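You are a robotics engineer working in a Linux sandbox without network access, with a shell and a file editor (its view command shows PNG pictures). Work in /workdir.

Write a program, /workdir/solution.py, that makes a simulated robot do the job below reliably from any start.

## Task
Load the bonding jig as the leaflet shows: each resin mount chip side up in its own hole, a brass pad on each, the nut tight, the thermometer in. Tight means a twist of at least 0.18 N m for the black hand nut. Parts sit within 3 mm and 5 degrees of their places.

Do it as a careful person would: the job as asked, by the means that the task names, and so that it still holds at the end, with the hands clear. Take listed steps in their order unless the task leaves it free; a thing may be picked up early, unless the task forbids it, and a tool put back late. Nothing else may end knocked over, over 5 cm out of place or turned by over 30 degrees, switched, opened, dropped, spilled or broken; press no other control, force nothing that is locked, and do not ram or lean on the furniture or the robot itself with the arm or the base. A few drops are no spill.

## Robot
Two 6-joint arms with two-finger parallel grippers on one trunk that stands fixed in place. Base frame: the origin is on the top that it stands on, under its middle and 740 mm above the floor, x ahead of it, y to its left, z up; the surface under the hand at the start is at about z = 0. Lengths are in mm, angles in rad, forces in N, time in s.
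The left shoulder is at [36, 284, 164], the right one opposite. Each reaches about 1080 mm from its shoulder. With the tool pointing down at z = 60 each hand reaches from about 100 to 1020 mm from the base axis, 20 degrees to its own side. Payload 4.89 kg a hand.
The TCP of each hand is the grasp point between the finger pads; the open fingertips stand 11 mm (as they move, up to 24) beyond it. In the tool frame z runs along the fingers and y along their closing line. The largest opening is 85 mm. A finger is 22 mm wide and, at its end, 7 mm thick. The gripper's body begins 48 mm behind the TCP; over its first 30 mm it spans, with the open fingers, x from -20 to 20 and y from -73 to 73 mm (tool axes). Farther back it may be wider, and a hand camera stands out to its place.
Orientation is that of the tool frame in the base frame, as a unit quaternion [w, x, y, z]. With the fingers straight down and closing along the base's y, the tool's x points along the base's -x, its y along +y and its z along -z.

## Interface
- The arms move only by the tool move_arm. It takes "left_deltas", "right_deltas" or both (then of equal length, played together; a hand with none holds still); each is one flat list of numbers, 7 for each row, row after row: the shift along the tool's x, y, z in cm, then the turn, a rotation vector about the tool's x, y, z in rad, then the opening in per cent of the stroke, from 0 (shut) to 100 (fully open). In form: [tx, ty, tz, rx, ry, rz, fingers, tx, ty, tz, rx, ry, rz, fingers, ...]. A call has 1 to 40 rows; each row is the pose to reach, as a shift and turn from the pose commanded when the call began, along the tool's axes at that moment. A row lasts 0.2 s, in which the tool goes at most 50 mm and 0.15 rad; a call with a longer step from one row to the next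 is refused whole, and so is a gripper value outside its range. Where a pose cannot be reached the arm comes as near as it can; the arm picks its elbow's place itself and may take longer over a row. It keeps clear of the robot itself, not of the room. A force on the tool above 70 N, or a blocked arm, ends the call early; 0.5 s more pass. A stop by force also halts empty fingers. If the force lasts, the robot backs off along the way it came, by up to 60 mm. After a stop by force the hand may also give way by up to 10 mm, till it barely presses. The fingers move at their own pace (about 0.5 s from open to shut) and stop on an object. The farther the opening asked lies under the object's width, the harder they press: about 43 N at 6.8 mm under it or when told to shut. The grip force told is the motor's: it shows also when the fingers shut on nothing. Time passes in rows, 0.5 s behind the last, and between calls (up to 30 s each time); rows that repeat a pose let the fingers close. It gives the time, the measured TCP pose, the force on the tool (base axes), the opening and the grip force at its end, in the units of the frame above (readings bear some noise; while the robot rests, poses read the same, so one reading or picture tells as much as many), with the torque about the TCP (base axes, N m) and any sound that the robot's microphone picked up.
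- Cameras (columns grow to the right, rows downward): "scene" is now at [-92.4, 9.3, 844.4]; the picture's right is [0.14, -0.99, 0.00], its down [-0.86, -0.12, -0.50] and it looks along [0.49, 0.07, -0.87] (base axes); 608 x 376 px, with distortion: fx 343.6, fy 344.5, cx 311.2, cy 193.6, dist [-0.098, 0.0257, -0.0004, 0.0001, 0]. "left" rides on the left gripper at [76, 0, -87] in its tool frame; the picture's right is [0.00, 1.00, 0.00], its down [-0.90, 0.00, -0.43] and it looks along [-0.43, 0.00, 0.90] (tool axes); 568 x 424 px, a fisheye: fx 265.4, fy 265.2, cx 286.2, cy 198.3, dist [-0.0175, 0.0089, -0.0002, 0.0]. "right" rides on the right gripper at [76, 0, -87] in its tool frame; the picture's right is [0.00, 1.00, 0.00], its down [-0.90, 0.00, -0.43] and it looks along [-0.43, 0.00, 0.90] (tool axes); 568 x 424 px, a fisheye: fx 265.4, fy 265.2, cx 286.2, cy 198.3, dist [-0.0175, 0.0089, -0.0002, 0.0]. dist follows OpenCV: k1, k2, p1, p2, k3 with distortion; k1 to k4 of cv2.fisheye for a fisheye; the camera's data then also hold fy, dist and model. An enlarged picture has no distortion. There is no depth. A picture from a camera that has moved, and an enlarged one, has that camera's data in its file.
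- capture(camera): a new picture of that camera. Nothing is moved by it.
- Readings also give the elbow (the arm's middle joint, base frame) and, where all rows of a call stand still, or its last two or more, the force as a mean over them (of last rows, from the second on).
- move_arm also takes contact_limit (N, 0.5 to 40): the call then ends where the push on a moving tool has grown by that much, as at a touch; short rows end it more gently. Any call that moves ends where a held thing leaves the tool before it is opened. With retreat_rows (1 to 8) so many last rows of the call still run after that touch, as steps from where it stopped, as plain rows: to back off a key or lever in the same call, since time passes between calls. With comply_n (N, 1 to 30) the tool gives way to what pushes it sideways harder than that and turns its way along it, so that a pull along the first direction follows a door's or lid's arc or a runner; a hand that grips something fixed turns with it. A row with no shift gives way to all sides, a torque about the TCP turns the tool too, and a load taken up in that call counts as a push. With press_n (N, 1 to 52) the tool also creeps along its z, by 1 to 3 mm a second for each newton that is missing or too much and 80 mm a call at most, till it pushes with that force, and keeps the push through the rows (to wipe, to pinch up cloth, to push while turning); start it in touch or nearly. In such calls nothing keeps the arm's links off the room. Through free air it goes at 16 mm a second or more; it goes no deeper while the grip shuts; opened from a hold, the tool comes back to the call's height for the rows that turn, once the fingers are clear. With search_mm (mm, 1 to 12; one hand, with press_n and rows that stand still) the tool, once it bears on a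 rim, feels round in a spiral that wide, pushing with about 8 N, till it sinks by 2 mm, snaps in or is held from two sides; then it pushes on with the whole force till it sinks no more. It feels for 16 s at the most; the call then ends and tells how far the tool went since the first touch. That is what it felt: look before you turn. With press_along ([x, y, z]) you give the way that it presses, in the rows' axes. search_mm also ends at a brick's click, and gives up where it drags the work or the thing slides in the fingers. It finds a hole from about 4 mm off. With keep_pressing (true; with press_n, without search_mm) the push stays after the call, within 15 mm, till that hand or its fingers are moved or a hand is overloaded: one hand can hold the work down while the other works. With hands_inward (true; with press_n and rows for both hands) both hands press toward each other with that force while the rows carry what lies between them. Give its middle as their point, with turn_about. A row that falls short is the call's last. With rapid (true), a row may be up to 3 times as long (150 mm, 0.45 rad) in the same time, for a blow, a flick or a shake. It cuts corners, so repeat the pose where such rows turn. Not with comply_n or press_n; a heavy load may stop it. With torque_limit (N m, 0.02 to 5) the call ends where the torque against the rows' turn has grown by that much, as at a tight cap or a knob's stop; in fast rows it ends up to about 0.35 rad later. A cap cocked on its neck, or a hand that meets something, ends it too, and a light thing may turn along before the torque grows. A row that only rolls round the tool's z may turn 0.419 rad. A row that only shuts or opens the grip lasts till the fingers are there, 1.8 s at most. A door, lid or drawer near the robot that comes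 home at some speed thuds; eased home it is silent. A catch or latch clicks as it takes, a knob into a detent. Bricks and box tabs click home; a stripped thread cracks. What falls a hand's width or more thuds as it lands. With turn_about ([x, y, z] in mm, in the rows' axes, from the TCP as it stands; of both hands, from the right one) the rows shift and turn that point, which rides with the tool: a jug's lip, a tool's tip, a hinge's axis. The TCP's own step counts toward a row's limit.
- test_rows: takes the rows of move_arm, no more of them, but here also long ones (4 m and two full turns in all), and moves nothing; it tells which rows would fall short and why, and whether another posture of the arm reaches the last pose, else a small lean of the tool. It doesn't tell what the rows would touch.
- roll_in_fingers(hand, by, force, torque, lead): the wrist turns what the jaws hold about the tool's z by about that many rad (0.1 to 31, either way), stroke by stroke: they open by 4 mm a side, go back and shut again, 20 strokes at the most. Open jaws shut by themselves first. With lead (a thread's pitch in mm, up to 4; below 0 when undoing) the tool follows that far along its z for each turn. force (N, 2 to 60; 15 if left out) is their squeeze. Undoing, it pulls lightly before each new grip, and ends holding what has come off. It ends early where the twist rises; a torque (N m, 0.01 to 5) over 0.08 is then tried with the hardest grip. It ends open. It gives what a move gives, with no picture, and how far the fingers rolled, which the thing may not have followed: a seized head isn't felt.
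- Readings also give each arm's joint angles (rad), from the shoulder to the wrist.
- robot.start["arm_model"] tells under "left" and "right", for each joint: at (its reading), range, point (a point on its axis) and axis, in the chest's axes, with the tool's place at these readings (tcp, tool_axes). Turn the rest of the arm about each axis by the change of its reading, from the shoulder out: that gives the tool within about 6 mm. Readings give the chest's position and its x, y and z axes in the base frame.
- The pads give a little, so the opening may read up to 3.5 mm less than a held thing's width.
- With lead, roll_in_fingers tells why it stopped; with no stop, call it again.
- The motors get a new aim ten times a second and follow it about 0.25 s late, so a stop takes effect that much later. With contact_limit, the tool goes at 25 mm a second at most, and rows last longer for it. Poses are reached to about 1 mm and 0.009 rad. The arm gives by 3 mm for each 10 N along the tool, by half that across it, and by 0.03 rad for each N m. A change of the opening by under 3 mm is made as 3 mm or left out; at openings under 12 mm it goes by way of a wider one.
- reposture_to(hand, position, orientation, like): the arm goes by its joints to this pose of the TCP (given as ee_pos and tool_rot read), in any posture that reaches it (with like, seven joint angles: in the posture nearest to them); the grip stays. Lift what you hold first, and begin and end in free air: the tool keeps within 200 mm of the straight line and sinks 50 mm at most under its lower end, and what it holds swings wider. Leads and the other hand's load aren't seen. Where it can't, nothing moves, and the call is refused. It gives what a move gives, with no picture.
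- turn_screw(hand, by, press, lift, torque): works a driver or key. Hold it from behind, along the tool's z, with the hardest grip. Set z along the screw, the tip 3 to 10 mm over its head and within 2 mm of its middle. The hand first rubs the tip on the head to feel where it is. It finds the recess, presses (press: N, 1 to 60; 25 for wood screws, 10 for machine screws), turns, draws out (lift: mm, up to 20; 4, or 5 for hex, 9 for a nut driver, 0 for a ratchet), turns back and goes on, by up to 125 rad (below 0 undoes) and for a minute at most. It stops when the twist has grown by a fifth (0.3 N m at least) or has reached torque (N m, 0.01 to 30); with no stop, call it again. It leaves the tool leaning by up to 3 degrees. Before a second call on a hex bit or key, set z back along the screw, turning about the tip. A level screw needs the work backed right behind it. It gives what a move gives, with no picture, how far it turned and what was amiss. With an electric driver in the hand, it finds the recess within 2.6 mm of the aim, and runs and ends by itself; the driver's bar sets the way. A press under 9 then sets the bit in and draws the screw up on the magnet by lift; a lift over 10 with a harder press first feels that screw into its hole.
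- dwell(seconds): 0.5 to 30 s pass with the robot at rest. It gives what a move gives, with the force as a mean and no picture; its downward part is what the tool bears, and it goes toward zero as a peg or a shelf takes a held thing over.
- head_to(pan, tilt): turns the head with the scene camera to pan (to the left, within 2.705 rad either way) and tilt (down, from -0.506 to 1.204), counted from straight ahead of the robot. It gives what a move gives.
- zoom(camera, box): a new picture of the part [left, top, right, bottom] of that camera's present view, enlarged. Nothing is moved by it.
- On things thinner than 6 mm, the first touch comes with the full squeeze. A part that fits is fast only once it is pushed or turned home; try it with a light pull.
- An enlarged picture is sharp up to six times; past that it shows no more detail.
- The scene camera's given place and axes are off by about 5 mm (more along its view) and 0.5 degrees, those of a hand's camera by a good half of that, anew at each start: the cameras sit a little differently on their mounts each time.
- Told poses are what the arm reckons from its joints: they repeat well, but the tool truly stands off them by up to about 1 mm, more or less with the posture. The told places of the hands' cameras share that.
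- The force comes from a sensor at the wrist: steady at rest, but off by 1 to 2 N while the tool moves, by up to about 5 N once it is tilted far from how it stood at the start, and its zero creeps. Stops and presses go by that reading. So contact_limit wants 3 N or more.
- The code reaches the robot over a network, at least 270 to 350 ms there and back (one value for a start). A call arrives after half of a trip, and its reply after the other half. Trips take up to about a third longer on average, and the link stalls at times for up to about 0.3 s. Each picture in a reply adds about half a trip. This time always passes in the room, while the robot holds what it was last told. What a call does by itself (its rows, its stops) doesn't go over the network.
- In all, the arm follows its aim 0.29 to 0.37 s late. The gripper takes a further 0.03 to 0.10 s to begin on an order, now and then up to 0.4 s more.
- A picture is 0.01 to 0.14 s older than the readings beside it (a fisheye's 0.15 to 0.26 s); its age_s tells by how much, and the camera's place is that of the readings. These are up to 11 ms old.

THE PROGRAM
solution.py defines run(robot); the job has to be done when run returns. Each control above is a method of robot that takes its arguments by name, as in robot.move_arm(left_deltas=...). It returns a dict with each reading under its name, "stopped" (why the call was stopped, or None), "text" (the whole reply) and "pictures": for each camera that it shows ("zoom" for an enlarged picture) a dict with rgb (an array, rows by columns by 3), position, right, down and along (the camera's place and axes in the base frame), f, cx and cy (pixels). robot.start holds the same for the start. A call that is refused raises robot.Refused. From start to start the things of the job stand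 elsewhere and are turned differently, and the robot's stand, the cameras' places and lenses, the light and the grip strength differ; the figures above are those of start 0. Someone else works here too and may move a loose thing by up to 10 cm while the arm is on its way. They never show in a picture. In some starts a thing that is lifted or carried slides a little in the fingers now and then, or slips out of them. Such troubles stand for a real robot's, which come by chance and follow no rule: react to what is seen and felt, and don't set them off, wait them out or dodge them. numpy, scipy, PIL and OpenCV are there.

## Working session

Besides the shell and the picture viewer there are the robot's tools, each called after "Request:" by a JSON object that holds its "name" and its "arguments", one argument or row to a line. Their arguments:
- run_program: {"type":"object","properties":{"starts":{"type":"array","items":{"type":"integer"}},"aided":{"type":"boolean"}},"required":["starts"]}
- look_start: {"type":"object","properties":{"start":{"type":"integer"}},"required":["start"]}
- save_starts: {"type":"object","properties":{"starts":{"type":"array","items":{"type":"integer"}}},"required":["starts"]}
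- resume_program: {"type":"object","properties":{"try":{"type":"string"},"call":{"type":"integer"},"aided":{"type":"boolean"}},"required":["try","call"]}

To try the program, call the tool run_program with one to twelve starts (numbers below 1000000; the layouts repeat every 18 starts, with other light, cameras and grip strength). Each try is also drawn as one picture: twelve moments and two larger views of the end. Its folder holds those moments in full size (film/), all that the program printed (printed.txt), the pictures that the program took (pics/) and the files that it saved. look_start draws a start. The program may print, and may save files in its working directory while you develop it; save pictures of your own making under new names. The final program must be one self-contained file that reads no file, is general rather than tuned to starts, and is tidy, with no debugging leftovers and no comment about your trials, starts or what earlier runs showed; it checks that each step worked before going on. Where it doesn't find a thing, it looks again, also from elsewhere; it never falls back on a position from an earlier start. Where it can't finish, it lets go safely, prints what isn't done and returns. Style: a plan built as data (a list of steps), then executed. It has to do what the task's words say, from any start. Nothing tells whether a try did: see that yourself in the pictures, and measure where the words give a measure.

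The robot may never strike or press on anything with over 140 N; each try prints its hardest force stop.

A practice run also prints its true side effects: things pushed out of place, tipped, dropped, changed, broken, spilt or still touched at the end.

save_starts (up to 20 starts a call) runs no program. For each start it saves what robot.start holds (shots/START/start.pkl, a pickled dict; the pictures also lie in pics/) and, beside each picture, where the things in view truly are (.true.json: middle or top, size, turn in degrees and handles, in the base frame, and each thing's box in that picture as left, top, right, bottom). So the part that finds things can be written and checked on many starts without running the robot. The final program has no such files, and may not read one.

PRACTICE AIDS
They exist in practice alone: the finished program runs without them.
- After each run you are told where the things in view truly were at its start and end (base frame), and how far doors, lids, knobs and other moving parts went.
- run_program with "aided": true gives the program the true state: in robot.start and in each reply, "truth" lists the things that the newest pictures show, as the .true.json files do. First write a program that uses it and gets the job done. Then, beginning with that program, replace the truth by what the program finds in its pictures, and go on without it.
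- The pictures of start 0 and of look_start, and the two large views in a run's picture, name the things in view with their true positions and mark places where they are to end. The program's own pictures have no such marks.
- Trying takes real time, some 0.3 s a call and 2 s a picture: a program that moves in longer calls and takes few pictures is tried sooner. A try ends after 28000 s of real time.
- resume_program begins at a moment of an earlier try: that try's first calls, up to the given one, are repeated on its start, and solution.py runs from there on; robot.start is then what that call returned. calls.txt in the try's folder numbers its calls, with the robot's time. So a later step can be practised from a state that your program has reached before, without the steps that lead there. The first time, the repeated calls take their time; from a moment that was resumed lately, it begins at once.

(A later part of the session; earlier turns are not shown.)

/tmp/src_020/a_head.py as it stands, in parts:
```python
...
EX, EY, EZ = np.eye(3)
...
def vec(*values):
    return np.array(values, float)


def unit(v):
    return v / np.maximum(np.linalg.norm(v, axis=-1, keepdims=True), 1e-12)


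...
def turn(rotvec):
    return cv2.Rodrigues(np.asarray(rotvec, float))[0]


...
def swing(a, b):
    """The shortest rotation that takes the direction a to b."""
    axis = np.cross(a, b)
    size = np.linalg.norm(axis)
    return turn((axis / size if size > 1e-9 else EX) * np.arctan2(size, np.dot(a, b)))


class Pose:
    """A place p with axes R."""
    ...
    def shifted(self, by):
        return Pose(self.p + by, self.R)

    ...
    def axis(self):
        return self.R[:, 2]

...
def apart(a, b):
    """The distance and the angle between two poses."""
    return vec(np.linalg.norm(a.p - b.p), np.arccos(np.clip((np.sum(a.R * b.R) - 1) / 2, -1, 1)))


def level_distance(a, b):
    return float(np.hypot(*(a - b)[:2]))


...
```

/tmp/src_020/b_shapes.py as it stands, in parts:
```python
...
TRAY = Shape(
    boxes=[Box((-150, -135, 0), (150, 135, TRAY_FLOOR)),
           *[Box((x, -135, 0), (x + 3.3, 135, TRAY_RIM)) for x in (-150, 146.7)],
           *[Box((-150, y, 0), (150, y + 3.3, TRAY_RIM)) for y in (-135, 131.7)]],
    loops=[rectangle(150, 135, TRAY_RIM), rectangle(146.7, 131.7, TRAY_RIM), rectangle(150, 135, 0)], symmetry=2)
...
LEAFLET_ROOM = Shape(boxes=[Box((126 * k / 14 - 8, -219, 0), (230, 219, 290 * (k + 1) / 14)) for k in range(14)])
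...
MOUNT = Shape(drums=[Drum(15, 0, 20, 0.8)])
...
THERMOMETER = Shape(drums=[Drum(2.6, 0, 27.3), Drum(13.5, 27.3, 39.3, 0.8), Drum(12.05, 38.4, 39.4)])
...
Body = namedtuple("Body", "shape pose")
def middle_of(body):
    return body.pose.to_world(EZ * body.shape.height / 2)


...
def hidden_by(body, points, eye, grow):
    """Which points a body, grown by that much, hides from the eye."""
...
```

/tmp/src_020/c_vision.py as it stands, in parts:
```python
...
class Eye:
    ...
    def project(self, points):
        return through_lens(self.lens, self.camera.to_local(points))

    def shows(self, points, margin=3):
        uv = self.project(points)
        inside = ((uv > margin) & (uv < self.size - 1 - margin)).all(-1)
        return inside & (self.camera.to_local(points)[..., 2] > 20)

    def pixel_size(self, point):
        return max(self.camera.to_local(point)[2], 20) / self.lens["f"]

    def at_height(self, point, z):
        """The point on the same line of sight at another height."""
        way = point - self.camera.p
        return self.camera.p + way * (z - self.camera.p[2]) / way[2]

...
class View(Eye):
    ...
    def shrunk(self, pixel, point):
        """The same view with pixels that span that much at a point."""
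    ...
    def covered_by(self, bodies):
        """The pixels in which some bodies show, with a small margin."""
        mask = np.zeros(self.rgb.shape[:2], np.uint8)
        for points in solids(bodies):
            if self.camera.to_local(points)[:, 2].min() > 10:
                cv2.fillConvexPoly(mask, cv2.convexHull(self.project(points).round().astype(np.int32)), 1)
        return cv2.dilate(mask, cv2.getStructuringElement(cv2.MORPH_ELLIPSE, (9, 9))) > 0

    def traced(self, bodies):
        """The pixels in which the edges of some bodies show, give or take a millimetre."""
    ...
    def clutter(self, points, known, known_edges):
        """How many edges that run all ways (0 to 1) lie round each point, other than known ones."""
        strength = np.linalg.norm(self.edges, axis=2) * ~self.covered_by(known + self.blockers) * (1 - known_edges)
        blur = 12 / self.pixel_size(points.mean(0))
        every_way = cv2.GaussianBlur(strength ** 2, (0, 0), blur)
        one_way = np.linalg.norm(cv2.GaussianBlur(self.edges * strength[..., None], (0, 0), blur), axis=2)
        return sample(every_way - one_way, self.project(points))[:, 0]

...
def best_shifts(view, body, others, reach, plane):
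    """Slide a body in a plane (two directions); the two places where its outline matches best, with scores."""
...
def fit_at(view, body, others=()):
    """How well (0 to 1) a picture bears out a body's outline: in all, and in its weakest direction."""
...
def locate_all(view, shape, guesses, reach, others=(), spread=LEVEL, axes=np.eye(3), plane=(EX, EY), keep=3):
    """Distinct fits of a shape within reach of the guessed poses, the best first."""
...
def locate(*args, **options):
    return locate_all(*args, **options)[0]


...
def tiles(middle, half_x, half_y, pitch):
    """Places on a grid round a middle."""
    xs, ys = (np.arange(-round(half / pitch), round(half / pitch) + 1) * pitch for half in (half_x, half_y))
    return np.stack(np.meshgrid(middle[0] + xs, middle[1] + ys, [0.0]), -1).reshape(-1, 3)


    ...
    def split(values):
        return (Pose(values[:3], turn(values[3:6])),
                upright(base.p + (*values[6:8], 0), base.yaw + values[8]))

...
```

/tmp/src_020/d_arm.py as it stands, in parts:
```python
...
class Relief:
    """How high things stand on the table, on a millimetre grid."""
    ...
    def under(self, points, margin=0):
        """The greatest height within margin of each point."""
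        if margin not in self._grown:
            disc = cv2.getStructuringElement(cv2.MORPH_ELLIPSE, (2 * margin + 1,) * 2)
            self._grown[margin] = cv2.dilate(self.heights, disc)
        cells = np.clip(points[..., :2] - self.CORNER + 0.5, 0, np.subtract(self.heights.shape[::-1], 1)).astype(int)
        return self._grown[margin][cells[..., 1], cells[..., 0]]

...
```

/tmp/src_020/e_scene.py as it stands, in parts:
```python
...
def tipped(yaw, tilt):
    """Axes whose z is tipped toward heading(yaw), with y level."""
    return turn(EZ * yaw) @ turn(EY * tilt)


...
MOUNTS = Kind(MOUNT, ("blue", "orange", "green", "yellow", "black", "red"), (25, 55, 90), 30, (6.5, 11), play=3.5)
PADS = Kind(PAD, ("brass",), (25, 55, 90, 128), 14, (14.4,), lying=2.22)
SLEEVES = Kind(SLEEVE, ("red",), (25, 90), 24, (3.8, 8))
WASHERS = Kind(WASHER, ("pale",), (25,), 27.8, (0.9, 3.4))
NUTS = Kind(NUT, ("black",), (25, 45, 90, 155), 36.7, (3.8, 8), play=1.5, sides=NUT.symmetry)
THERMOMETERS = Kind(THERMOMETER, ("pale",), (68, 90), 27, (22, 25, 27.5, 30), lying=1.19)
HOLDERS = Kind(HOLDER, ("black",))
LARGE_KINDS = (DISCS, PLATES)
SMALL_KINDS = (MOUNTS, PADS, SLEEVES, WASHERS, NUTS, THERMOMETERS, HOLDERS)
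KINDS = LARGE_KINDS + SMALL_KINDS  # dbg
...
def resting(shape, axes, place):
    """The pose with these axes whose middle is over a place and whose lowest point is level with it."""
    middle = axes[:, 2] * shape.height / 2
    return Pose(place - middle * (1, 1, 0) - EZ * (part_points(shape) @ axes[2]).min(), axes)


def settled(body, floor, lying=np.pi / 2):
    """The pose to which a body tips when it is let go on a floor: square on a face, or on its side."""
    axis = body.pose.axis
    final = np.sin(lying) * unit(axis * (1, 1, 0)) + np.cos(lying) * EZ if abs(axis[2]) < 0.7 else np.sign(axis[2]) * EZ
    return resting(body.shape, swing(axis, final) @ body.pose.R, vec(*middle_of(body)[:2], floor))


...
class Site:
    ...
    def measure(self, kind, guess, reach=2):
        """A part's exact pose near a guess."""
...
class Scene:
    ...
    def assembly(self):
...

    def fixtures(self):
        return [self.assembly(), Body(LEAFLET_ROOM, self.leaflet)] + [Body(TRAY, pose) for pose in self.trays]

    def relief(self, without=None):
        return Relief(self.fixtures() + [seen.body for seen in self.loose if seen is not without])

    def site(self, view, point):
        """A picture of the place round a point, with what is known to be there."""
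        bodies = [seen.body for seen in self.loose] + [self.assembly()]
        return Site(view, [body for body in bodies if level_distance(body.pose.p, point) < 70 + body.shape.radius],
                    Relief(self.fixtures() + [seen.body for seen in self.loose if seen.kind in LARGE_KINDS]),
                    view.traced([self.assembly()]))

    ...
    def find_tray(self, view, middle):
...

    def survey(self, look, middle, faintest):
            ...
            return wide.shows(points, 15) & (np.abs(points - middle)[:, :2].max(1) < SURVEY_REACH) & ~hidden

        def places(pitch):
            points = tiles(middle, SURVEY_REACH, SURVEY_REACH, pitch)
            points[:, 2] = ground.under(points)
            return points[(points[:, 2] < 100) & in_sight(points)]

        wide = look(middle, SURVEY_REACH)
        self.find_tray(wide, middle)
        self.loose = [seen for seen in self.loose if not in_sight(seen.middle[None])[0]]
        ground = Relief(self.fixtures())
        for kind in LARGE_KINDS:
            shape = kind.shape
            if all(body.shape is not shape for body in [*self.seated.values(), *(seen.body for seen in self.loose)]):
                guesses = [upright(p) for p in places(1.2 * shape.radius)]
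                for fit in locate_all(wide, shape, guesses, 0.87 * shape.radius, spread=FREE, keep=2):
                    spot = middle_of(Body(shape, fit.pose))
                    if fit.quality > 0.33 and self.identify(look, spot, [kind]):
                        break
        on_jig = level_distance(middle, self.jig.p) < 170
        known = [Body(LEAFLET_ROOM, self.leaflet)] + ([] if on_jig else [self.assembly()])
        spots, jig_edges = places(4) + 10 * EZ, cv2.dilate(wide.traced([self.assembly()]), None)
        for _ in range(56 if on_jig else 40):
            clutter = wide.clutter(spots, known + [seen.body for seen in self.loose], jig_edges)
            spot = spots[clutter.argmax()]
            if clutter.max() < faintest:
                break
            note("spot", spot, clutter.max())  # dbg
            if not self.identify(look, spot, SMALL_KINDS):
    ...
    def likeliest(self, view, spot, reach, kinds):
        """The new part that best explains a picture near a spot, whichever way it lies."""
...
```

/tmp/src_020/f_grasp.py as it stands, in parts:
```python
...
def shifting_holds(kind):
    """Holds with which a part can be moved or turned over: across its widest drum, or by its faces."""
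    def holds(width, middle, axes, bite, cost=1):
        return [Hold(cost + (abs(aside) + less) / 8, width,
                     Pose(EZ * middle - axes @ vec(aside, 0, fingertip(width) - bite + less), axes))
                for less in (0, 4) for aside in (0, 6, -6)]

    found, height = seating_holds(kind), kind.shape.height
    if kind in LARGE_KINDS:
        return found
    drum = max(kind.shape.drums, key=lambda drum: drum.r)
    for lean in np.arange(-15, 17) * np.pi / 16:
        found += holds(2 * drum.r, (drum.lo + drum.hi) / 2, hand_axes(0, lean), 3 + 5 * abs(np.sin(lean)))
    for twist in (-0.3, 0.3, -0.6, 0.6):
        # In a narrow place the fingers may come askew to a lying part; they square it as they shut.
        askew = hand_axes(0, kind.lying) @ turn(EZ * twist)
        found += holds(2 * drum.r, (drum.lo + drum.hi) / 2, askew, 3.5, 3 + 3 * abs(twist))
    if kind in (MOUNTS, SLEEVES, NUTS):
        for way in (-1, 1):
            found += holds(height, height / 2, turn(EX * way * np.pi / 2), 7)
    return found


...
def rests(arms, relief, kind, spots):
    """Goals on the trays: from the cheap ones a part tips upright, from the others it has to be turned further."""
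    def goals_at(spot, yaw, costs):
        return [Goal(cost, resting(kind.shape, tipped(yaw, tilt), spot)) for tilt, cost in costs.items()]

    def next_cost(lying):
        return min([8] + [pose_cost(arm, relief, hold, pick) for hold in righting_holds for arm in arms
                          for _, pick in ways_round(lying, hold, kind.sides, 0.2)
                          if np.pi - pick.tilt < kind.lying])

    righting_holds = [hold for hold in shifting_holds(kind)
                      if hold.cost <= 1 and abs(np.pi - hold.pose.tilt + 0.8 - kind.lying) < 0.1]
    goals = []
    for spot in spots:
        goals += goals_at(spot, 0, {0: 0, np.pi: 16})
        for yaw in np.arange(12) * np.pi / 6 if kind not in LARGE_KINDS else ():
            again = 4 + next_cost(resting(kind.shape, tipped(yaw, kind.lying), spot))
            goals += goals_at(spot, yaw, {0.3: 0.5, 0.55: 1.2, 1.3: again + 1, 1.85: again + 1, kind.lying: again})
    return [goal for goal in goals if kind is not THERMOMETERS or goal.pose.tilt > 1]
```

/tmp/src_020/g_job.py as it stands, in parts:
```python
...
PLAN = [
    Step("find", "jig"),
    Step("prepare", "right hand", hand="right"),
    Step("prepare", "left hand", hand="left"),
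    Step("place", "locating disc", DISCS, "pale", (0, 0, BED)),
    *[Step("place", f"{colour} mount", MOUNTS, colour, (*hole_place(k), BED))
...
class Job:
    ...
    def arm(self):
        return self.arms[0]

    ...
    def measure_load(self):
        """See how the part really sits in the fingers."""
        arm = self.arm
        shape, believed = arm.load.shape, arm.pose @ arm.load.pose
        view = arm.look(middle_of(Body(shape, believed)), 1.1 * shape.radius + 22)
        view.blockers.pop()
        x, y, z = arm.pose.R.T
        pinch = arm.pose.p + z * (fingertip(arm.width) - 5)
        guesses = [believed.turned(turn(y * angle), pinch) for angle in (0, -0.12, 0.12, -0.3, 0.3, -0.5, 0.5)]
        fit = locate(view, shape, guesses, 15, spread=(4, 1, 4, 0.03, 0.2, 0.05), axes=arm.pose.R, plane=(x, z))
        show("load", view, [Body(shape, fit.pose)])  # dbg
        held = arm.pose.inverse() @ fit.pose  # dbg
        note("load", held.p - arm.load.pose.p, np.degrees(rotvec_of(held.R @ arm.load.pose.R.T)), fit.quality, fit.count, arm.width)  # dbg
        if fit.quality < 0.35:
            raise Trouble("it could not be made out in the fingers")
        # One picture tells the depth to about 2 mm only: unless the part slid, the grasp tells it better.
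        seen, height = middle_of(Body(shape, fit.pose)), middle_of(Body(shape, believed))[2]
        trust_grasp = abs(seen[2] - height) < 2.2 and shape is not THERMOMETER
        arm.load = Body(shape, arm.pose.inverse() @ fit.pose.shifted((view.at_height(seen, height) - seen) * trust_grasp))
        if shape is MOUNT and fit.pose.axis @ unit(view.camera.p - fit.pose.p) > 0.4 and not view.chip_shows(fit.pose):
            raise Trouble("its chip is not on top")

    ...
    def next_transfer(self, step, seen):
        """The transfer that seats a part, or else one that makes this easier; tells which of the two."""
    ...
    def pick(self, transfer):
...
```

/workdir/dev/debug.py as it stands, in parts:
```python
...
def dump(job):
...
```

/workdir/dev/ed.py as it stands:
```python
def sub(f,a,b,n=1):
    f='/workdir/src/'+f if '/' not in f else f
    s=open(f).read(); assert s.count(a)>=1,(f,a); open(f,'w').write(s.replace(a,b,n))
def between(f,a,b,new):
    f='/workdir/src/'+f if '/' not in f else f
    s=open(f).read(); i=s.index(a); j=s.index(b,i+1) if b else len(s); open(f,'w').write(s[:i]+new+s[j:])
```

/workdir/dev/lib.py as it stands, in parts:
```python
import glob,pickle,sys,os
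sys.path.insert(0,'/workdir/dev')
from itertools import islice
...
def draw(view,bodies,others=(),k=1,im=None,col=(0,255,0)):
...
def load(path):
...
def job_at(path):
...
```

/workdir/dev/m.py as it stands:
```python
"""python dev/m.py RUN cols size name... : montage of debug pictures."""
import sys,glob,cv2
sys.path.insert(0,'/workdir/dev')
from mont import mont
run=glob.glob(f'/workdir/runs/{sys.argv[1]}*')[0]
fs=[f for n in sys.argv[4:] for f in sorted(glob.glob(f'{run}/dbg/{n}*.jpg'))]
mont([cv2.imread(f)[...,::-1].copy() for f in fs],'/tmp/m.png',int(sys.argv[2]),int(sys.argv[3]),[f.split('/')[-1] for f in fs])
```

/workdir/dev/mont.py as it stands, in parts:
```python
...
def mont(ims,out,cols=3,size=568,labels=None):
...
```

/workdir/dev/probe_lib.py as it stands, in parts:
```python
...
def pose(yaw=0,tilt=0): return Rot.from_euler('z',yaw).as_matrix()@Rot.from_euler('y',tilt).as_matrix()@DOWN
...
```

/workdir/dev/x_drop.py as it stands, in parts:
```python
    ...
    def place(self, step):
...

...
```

```bash
cd /workdir; python dev/sum.py 020_start23 | cut -c1-170 | grep -v -e 'again' -e SOUND | awk '$1>440' | head -52
```

```text
470 survey 7 parts; 7pale[431,193,8]/0/0.60
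498 pressure plate | TROUBLE put back on purpose [290.20,141.50,165.10]
529 survey 6 parts; 
557 buffer sleeve | TROUBLE let go on purpose [346.10,-53.20,156.40]
579 survey 5 parts; 4red[354,-157,20]/90/0.82
580 buffer sleeve | transfer right cost 3.237 hold 0 24 lean 0.768 0.500 tilt 1.568 0.300 [262,-172,12]
582 buffer sleeve | examine [359.46,-143.55,19.63] [5.67,13.64,0.00] 89.933 0.907 red
584 buffer sleeve | transfer right cost 4.084 hold 1.000 24 lean 0.392 0.628 tilt 1.570 0.550 [257,-167,14]
595 buffer sleeve | examine [259.51,-164.70,8.00] [-1.73,5.25,-0.00] 0.000 0.918 red
603 buffer sleeve | load [4.75,0.86,-11.91] [-0.44,-29.32,-0.41] 0.563 147 23.900
603 buffer sleeve | TROUBLE it sits badly in the fingers [289.20,20.80,159]
625 survey 5 parts; 
637 buffer sleeve | load [-0.69,0.05,-0.07] [1.55,0.63,-0.02] 0.526 198 23.900
641 buffer sleeve | searched [1.30,-1.40,0.38] [-1,0.50,1.30]
655 washer | TROUBLE let go on purpose [349.70,-103.90,154.80]
676 survey 4 parts; 
686 washer | STOPPED move_arm stopped in row 6 (right hand): the held thing left the tool; the commanded pose is now the measured one
686 washer | TROUBLE it slipped out of the fingers [363.10,-184.20,140.40]
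700 survey 4 parts; 
712 washer | TROUBLE put back on purpose [289.10,21.30,155.60]
734 survey 4 parts; 
753 washer | confirm [-0.89,0.18,0.56] 3.162 0.870 174
763 hand nut | TROUBLE let go on purpose [289.60,21.20,158]
784 survey 3 parts; 6black[309,-20,60]/8/0.83
785 hand nut | transfer left cost 2.202 hold 1 36.700 lean 0.227 0.200 tilt 0.142 0.000 [290,21,101]
787 hand nut | examine [309.24,-20.02,59.52] [0.12,0.31,0.00] 8.188 0.839 black
788 hand nut | transfer left cost 2.293 hold 1 36.700 lean 0.404 0.400 tilt 0.143 0.000 [290,21,101]
795 hand nut | load [-0.62,0.28,-1.55] [-0.91,-0.44,3.22] 0.745 140 35.100
822 thermometer | TROUBLE let go on purpose [357.20,-46.60,176.40]
843 survey 1 parts; 
859 survey 1 parts; 
868 survey 1 parts; 
882 survey 1 parts; 
910 survey 1 parts; 
928 survey 1 parts; 
943 survey 1 parts; 
950 survey 1 parts; 
970 survey 1 parts; 
981 survey 1 parts; 
981 thermometer | TROUBLE it was not found [340.50,-397.20,288.60]
990 survey 1 parts; 
1006 survey 1 parts; 
1015 survey 1 parts; 
1031 survey 1 parts; 
1057 survey 1 parts; 
1075 survey 1 parts; 
1092 survey 1 parts; 
1099 survey 1 parts; 
1117 survey 1 parts; 
1131 survey 1 parts; 
1131 thermometer | TROUBLE it was not found [337.80,-399.70,290.30]
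1140 survey 1 parts; 
```

```bash
cd /workdir; grep -v chip runs/020_start23/log.txt | awk '$1>=595 && $1<=645' | grep -e load -e lowered -e searched -e confirm -e grip -e transfer | cut -c1-140; grep -v chip runs/020_start22/log.txt | awk '$1>=288 && $1<=308' | grep -v ' pic' | cut -c1-150;  grep 'pic .*survey' runs/020_start23/log.txt | awk '$1>=840 && $1<=990' | cut -c1-60 | tr '\n' ' '
```

```text
 596 1313.3 1985 transfer right cost 0.289 hold 0 24 lean 0.000 0.000 tilt 0.000 0.000 [290,21,72]
 600 1321.7 1992 grip 23.900 [0.89,0.10,0.07] [-0.40,0.30,0.30]
 603 1326.4 2002       pic dbg/268_load
 603 1326.4 2002 load [4.75,0.86,-11.91] [-0.44,-29.32,-0.41] 0.563 147 23.900
 627 1400.6 2108 transfer right cost 0.604 hold 0 24 lean 0.000 0.000 tilt 0.000 0.000 [290,21,72]
 630 1406.6 2113 transfer right cost 0.306 hold 0 24 lean 0.000 0.000 tilt 0.000 0.000 [290,21,72]
 634 1415.1 2119 grip 23.900 [0.27,-0.14,-0.53] [-0.30,0,0.60]
 637 1420.0 2127       pic dbg/286_load
 637 1420.0 2127 load [-0.69,0.05,-0.07] [1.55,0.63,-0.02] 0.526 198 23.900
 640 1427.0 2137 lowered True [0.70,-0.30,42.18] [-0.10,-0.20,-0.70] entry 44.262
 641 1437.5 2188 searched [1.30,-1.40,0.38] [-1,0.50,1.30]
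 644 1441.0 2195 confirm [0.67,-0.54,-0.36] 0.725 0.926 129
 644 1441.0 2195       pic dbg/287_confirm
 645 1441.0 2195 transfer right cost 0.416 hold 0 27.800 lean 0.000 0.000 tilt 0.000 0.000 [290,21,88]
 291  598.0  887 grip 13.500 [0.61,0.12,-0.28] [0.40,0,0.40]
 293  602.0  895 jig [289.14,120.26,-0.07] -0.005 [0.20,-0.20,0] 0.714 274
 293  602.0  896 guide [0.12,0.31,-0.00] 0.712 398
 294  602.0  897 load [-0.61,0.42,0.49] [0.53,0.12,-0.01] 0.803 233 13.500
 297  609.4  908 lowered True [-0.12,-0.18,3.48] [-0.50,-0.70,1.30] entry 3.081
 298  627.0 1001    SEARCH None .372] | right_elbow: [66.1, -415.1, 589.0] | left joints allow a turn about the tool's z of: [3.316, -2.618] | the lef
 298  627.0 1001 searched [0.98,2.12,2.68] [-2.50,-2.60,8.60]
 300  629.5 1010 jig [289.49,120.40,0.02] -0.006 [0.37,-0.20,0] 0.744 254
 300  629.5 1010 guide [-0.06,0.84,-0.00] 0.677 401
 301  629.5 1011 load [-0.28,0.10,2.73] [0.45,1.27,-0.02] 0.810 216 13.500
 304  637.1 1024 lowered True [0.59,-0.45,-0.12] [0,0.20,1.20] entry 2.995
 307  640.5 1030 confirm [-0.12,1.00,-0.63] 0.675 0.847 300
 307  640.5 1030 == place the pad on the orange mount
 308  640.5 1031 transfer left cost 0.292 hold 0 14 lean 0.000 0.000 tilt 0.000 0.000 [248,145,38]
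 843 2022.2 3342       pic dbg/379_survey  859 2077.8 3417       pic dbg/393_survey  868 2115.4 3457       pic dbg/401_survey  882 2140.6 3510       pic dbg/414_survey  910 2170.7 3639       pic dbg/441_survey  928 2242.1 3735       pic dbg/458_survey  943 2304.3 3807       pic dbg/471_survey  950 2341.7 3843       pic dbg/477_survey  970 2364.9 3946       pic dbg/496_survey  981 2423.9 3986       pic dbg/506_survey  990 2448.5 4013       pic dbg/512_survey 
```

```bash
cd /workdir; python dev/m.py 020_start23 3 424 268 286 379 393 414 441 2>&1 | tail -1
```

```text
(no output)
```

View /tmp/m.png

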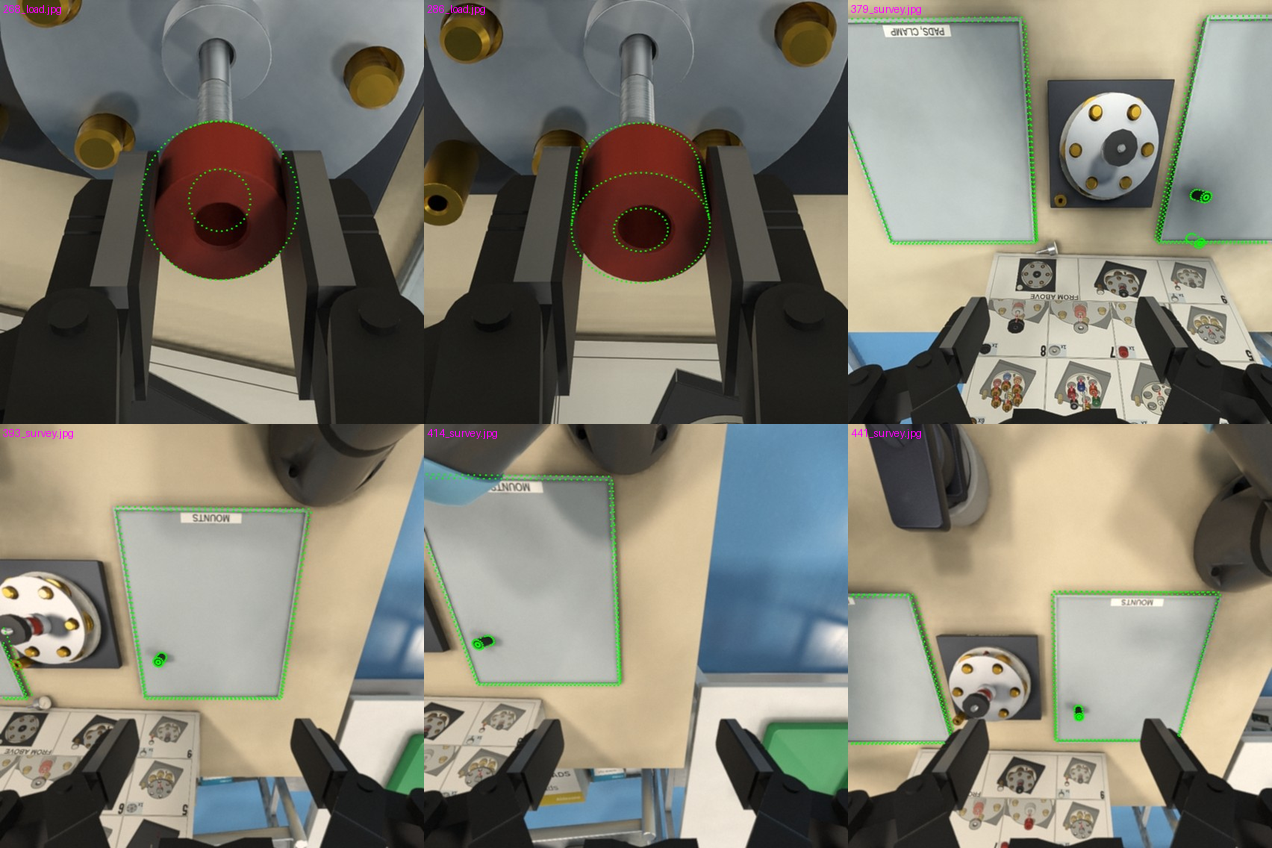

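```bash
cd /workdir; python - <<'E'
import sys; sys.path.insert(0,'dev')
from ed import *
sub('g_job.py','''        fit = locate(view, shape, guesses, 15, spread=(4, 1, 4, 0.03, 0.2, 0.05), axes=arm.pose.R, plane=(x, z))
''','''        freedom = dict(spread=(4, 1, 4, 0.03, 0.2, 0.05), axes=arm.pose.R)
        fits = [fit for some in (guesses, guesses[:1])
                for fit in locate_all(view, shape, some, 15, plane=(x, z), **freedom)]
        fit = max(fits, key=lambda fit: fit.quality - apart(fit.pose, believed) @ (0.006, 0.25))
''')
sub('e_scene.py','''    def fixtures(self):
        return [self.assembly(), Body(LEAFLET_ROOM, self.leaflet)] + [Body(TRAY, pose) for pose in self.trays]

    def relief(self, without=None):
        return Relief(self.fixtures() + [seen.body for seen in self.loose if seen is not without])
''','''    def supports(self):
        return [self.assembly()] + [Body(TRAY, pose) for pose in self.trays]

    def relief(self, without=None):
        loose = [seen.body for seen in self.loose if seen is not without]
        return Relief(self.supports() + loose + [Body(LEAFLET_ROOM, self.leaflet)])
''')
sub('e_scene.py','Relief(self.fixtures() + [seen.body for seen in self.loose if seen.kind in LARGE_KINDS])','Relief(self.supports() + [seen.body for seen in self.loose if seen.kind in LARGE_KINDS])')
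sub('e_scene.py','''        self.find_tray(wide, middle)
''','''        self.find_tray(wide, middle)
        wide.blockers.append(Body(LEAFLET_ROOM, self.leaflet @ Pose(16 * EX)))
''')
sub('e_scene.py','ground = Relief(self.fixtures())','ground = Relief(self.supports())')
sub('e_scene.py','''        known = [Body(LEAFLET_ROOM, self.leaflet)] + ([] if on_jig else [self.assembly()])''','''        known = [] if on_jig else [self.assembly()]''')
E
grep -n fixtures src/*.py dev/t_*.py
cat > /tmp/t3.py <<'E'
import sys,time; sys.path.insert(0,'/workdir/dev')
from lib import *
import lib
ims=[]
for name,mid in (('379',(357,-47)),('458',None),('471',None)):
    job=job_at(sorted(glob.glob(f'runs/020_start23/state/*'))[-1]); sc=job.scene
    v,bodies,_=load(f'runs/020_start23/dbg/{name}_survey.pkl')
    v.blockers.append(Body(LEAFLET_ROOM, sc.leaflet @ Pose(16 * EX)))
    ke=cv2.dilate(v.traced([sc.assembly()]),None)
    pts=tiles(sc.leaflet.p-40*EX,80,230,4); pts[:,2]=Relief(sc.supports()).under(pts)
    pts=pts[~np.any([hidden_by(b,pts,v.camera.p,5) for b in v.blockers],axis=0)&v.shows(pts,15)]+10*EZ
    known=[]; im=cv2.resize(v.rgb*(1-0.6*v.covered_by(v.blockers)[...,None]).astype(np.float32),None,fx=2,fy=2).astype(np.uint8)
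    for k in range(8):
        c=v.clutter(pts,known,ke); s=pts[c.argmax()]
        if c.max()<.1: break
        u=(v.project(s)*2).astype(int); cv2.putText(im,'%d:%.2f'%(k,c.max()),(u[0]-5,u[1]+5),0,.6,(255,0,255),2); known.append(Body(MOUNT,Pose(s-10*EZ)))
    ims.append(im)
mont(ims,'/tmp/m.png',3,424,list('abc'))
# load fits over all runs
bad=0;n=0
for f in sorted(glob.glob('runs/02*/dbg/*_load.pkl')+glob.glob('runs/019*/dbg/*_load.pkl')): n+=1
print(n, sc.leaflet.p, sc.leaflet.yaw)
E
python /tmp/t3.py
```

```text
dev/t_plan.py:21:        if seen.pose.tilt<.1: seen.pose=upright((*seen.pose.p[:2],Relief(sc.fixtures()).under(seen.pose.p)),seen.pose.yaw)
83 [468.78  33.69  -0.  ] -0.03931182350717832
```

View /tmp/m.png

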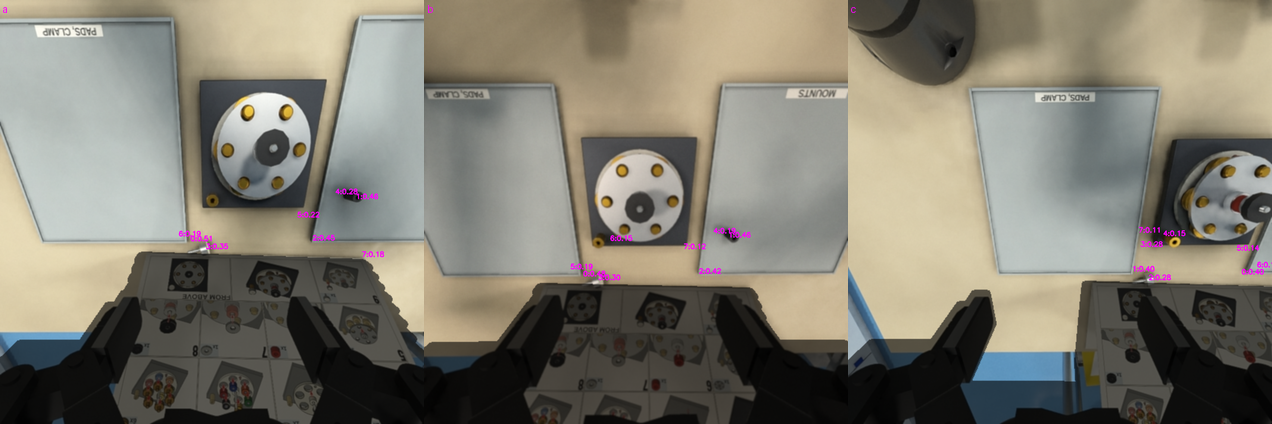

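```bash
cd /workdir; cat > /tmp/t4.py <<'E'
import sys,time; sys.path.insert(0,'/workdir/dev')
from lib import *
job=job_at(sorted(glob.glob(f'runs/020_start23/state/*'))[-1]); sc=job.scene; sc.loose=[s for s in sc.loose if s.kind is HOLDERS]
ims=[];best=None
for f in sorted(glob.glob('runs/020_start23/dbg/*_identify.pkl'))[330:470]:
    if not 360<int(f.split('/')[-1].split('_')[0])<507: continue
    m=pickle.load(open(f,'rb'))['more']
    if level_distance(m['spot'],vec(455,-75,0))>35: continue
    v,b,_=load(f); s=sc.likeliest(v,m['spot'],m['reach'],SMALL_KINDS)
    print(f[-16:],m['spot'],m['reach'],s and (KINDS.index(s.kind),s.pose.p,np.degrees(s.pose.tilt),round(s.merit,2)))
    ims.append(draw(v,[s.body] if s else []))
    if s and s.kind is THERMOMETERS and (not best or s.merit>best.merit): best=s
mont(ims[:3],'/tmp/m.png',3,424,list('abc'))
sc.loose.append(best); step=PLAN[-1]; t=time.time()
pickle.dump((best.pose.p,best.pose.R),open('/tmp/th.pkl','wb'))
for k in range(4):
    tr,seating=job.next_transfer(step,best)
    print(seating,np.degrees(tr.goal.pose.tilt),tr.cost,tr.hold.cost,tr.hold.width,np.pi-tr.pick.tilt,np.pi-tr.place.tilt,time.time()-t)
    if seating: break
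    best.pose=settled(Body(best.kind.shape,tr.goal.pose),8,best.kind.lying)
E
python /tmp/t4.py 2>&1 | tail -14
```

```text
        ^^^^^^^^^^
        cast(IO[bytes], _idat(fp, chunk)),
        ^^^^^^^^^^^^^^^^^^^^^^^^^^^^^^^^^^
        [ImageFile._Tile("zip", (0, 0) + single_im.size, 0, rawmode)],
        ^^^^^^^^^^^^^^^^^^^^^^^^^^^^^^^^^^^^^^^^^^^^^^^^^^^^^^^^^^^^^^
    )
    ^
    _encode_tile(im, fp, tile, bufsize, None, exc)
    ~~~~~~~~~~~~^^^^^^^^^^^^^^^^^^^^^^^^^^^^^^^^^^
    encoder.setimage(im.im, extents)
    ~~~~~~~~~~~~~~~~^^^^^^^^^^^^^^^^
ValueError: cannot write empty image
```

View /tmp/m.png

```bash
cd /workdir; sed -i "s/\[330:470\]//" /tmp/t4.py; python /tmp/t4.py 2>&1 | tail -14 | cut -c1-200
```

```text
370_identify.pkl [433.2 -82.6  10. ] 30 (2, array([414.17, -92.92,  24.2 ]), np.float64(89.76159577993663), np.float64(0.27))
463_identify.pkl [424.89 -85.68  10.  ] 30 (7, array([441.85, -85.82,   0.  ]), np.float64(0.0), np.float64(0.26))
472_identify.pkl [430.89 -86.68  10.  ] 30 (3, array([446.96, -80.45,   3.66]), np.float64(12.035016856602425), np.float64(0.19))
476_identify.pkl [442.89 -58.68  10.  ] 30 (7, array([430.17, -84.71,   2.59]), np.float64(72.77266158699616), np.float64(0.24))
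True 0.0 1.0099546641970878 0 27 0.20000000001464757 0.19999999999999973 0.14524626731872559
```

View /tmp/m.png

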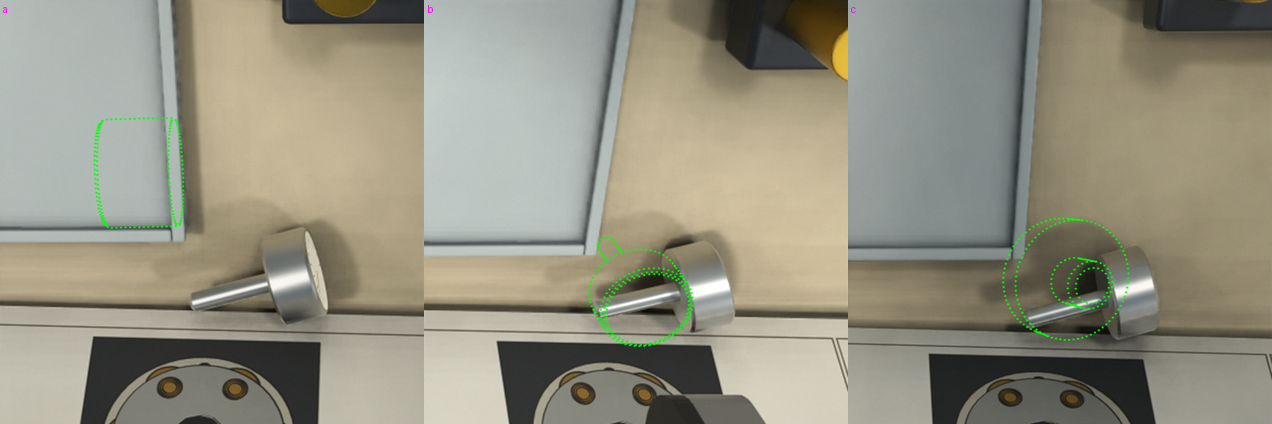

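```bash
cd /workdir; python - <<'E'
import sys; sys.path.insert(0,'dev')
from ed import *
sub('f_grasp.py','''    if kind in (MOUNTS, SLEEVES, NUTS):
        for way in (-1, 1):
            found += holds(height, height / 2, turn(EX * way * np.pi / 2), 7)
    return found
''','''    lo, hi, bite = {PADS: (drum.lo, drum.hi, -8), THERMOMETERS: (drum.lo, drum.hi, -3.5)}.get(kind, (0, height, 7))
    for way in (-1, 1) if kind is not WASHERS else ():
        found += holds(hi - lo, (lo + hi) / 2, turn(EX * way * np.pi / 2), bite, 1 if bite > 0 else 4)
    return found
''')
sub('f_grasp.py','''{0.3: 0.5, 0.55: 1.2, 1.3: again + 1, 1.85: again + 1, kind.lying: again})''','''{0.3: 0.5, 0.55: 1.2, **dict.fromkeys((1.3, np.pi / 2, 1.85), again + 1),
                                          kind.lying: again})''')
E
sed -i "s/s=sc.likeliest(v,m\['spot'\]/s=sc.likeliest(v,vec(455,-66,10)/" /tmp/t4.py; python /tmp/t4.py 2>&1 | tail -14 | cut -c1-200
```

```text
370_identify.pkl [433.2 -82.6  10. ] 30 (6, array([483.9 , -69.65,  17.31]), np.float64(90.16551657327241), np.float64(0.47))
463_identify.pkl [424.89 -85.68  10.  ] 30 (2, array([463.96, -77.22,  22.16]), np.float64(123.5847392768632), np.float64(0.3))
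472_identify.pkl [430.89 -86.68  10.  ] 30 (7, array([432.49, -66.95,   2.61]), np.float64(73.50221172997617), np.float64(0.25))
476_identify.pkl [442.89 -58.68  10.  ] 30 (7, array([430.77, -81.54,   2.43]), np.float64(71.64183137431525), np.float64(0.25))
Traceback (most recent call last):
  File "/tmp/t4.py", line 17, in <module>
    tr,seating=job.next_transfer(step,best)
               ~~~~~~~~~~~~~~~~~^^^^^^^^^^^
  File "/workdir/src/g_job.py", line 301, in next_transfer
    raise Trouble("there is no way to take hold of it")
lib.Trouble: there is no way to take hold of it
```

```bash
cd /workdir; cat > /tmp/t5.py <<'E'
import sys,time; sys.path.insert(0,'/workdir/dev')
from lib import *
import lib
job=job_at(sorted(glob.glob(f'runs/020_start23/state/*'))[-1]); sc=job.scene; sc.loose=[s for s in sc.loose if s.kind is HOLDERS]
def back(v,u,z):
    k=v.size[0]/424; d=v.camera.R@vec((u[0]*k-v.lens['cx'])/v.lens['f'],(u[1]*k-v.lens['cy'])/v.lens['f'],1); return v.at_height(v.camera.p+d,z)
ims=[]
for n,h,t in (('370',(295,275),(195,300)),('463',(280,285),(176,310)),('472',(282,292),(182,318))):
    v,_,_=load(f'runs/020_start23/dbg/{n}_identify.pkl'); H,T=back(v,h,14),back(v,t,2.6); print(H,T,np.linalg.norm(H-T),v.camera.p)
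    g=Pose(T,swing(EZ,unit(H-T))); site=sc.site(v,H); s=site.measure(THERMOMETERS,g,4)
    f=fit_at(v,s.body,site.others); print('  ',s.pose.p,np.degrees(s.pose.tilt),s.quality,s.merit,f.quality,f.weakest)
    ims.append(draw(v,[s.body]))
    spot=s.middle*(1,1,0)+10*EZ; s=sc.likeliest(v,spot,30,SMALL_KINDS); print('   lk',KINDS.index(s.kind),s.pose.p,np.degrees(s.pose.tilt),s.merit)
mont(ims[:3],'/tmp/m.png',3,424,list('abc'))
E
python /tmp/t5.py
```

```text
[449.45 -60.5   14.  ] [462.52 -92.04   2.6 ] 35.99141406939733 [299.74 -46.34 376.91]
   [462.33 -91.99   2.44] 71.20113740219777 0.3360453229409602 0.2960453229409602 0.32594813858570837 0.18180897952105102
   lk 4 [449.95 -52.56  11.51] 83.71255550605547 0.3248887647427001
[448.87 -58.21  14.  ] [465.08 -85.16   2.6 ] 33.451721988547796 [ 231.04 -234.04  378.3 ]
   [463.24 -82.79   2.36] 70.17918558409679 0.3771402763267055 0.3371402763267055 0.3785990386907711 0.275012316267133
   lk 4 [447.86 -64.54  11.4 ] 81.51798739024677 0.3326031619440534
[449.3  -59.59  14.  ] [460.64 -88.2    2.6 ] 32.81651632138227 [ 359.94 -158.34  377.2 ]
   [460.62 -89.14   2.05] 67.7798087480448 0.43179521121080955 0.39179521121080957 0.43608449407605704 0.3045721604003263
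   lk 7 [432.53 -66.93   2.61] 73.49651662249696 0.2528921302868376
```

View /tmp/m.png

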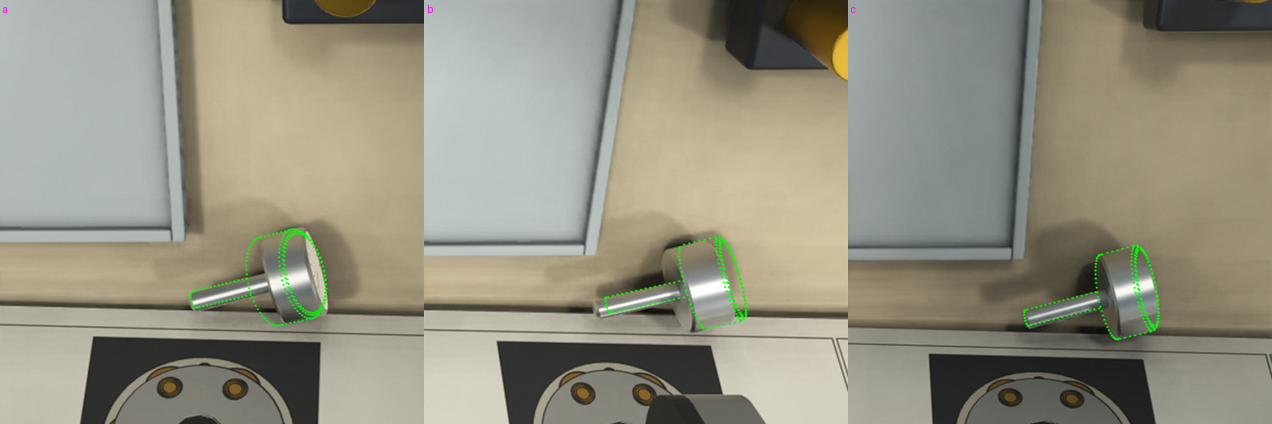

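```bash
cd /workdir; cat > /tmp/t6.py <<'E'
import sys,time; sys.path.insert(0,'/workdir/dev')
from lib import *
job=job_at(sorted(glob.glob(f'runs/020_start23/state/*'))[-1]); sc=job.scene; sc.loose=[s for s in sc.loose if s.kind is HOLDERS]
ims=[]
for n in ('370','463','472'):
    v,_,_=load(f'runs/020_start23/dbg/{n}_identify.pkl'); site=sc.site(v,vec(452,-68,10))
    out=[site.measure(THERMOMETERS,resting(THERMOMETER,tipped(y,1.19),vec(453,-70,0)),8) for y in np.arange(1.6,2.2,.05)]
    s=max(out,key=lambda s:s.merit); f=fit_at(v,s.body); print(s.pose.p,s.pose.axis,np.degrees(s.pose.tilt),s.merit,f.quality,f.weakest,v.pixel_size(s.pose.p)); ims.append(draw(v,[s.body],k=2)[400:760,300:720].copy())
    spot=s.middle*(1,1,0)+10*EZ; coarse=v.shrunk(.7,spot)
    gs=[Body(THERMOMETER,resting(THERMOMETER,a,spot*(1,1,0))) for a in THERMOMETERS.attitudes]
    gs=[b.pose.shifted(v.at_height(spot,middle_of(b)[2])-middle_of(b)) for b in gs]
    r=sorted((x for g in gs for x in best_shifts(coarse,Body(THERMOMETER,g),site.others,30,(EX,EY))),key=lambda x:-x[0])
    print([(k,round(x[0],2)) for k,x in enumerate(r) if max(apart(x[1],s.pose)/(5,9))<1 and x[1].axis@s.pose.axis>.97][:3],round(r[0][0],2),round(r[5][0],2), fit_at(coarse,s.body).quality)
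mont(ims[:3],'/tmp/m.png',3,420,list('abc'))
E
python /tmp/t6.py
```

```text
[463.84 -80.52   2.35] [-0.5   0.79  0.35] 69.65904053896604 0.36706231658757027 0.4136394092795091 0.3614469246971082 0.23154703480847388
[(9, np.float64(0.33))] 0.55 0.39 0.4855545471159465
[465.39 -86.23   1.93] [-0.5   0.78  0.39] 67.25155831699153 0.387140124181191 0.4280154286783617 0.354701457333966 0.24503469544746762
[] 0.49 0.36 0.32298738684601946
[460.6  -89.13   2.07] [-0.34  0.86  0.38] 67.71407202341295 0.4013867026761158 0.4389126335016564 0.30457345783339074 0.24452625047604087
[] 0.49 0.39 0.3397889670620632
```

View /tmp/m.png

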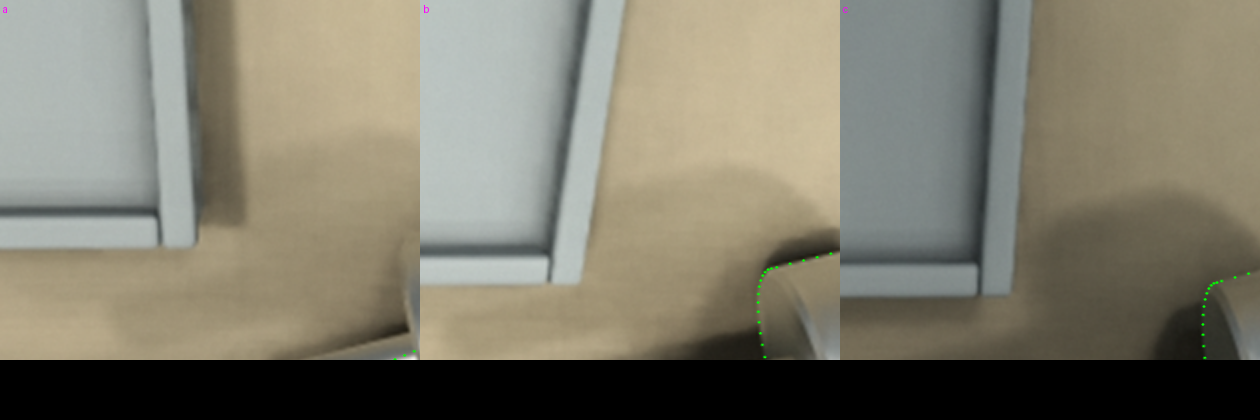

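```bash
cd /workdir; sed -i 's/tipped(y,1.19),vec(453,-70,0)),8) for y in np.arange(1.6,2.2,.05)\]/tipped(y,t),vec(453,-70,0)),10) for y in np.arange(1.6,2.2,.07) for t in (1.3,1.45,1.57,1.7)]/; s/ims.append(draw(v,\[s.body\],k=2)\[400:760,300:720\].copy())/ims.append(draw(v,[s.body])[180:400,150:370].copy())/' /tmp/t6.py; python /tmp/t6.py
```

```text
[458.31 -92.32  12.75] [-0.26  0.97  0.01] 89.59784598708805 0.6941574534387785 0.7309369218817668 0.6671609893434087 0.22490768734315297
[(6, np.float64(0.4))] 0.55 0.43 0.632640202657285
[458.36 -92.35  13.49] [-0.25  0.97 -0.02] 90.95475074626732 0.5647723219496241 0.4976668232955366 0.42667278130075803 0.23754766477068323
[(46, np.float64(0.19))] 0.48 0.36 0.3845324948112601
[458.07 -93.19  13.63] [-0.25  0.97 -0.02] 91.26833956466459 0.5474435778487832 0.4438524458727054 0.3404077768871089 0.23715043556485885
[(55, np.float64(0.18)), (61, np.float64(0.18))] 0.48 0.38 0.3314977454507804
```

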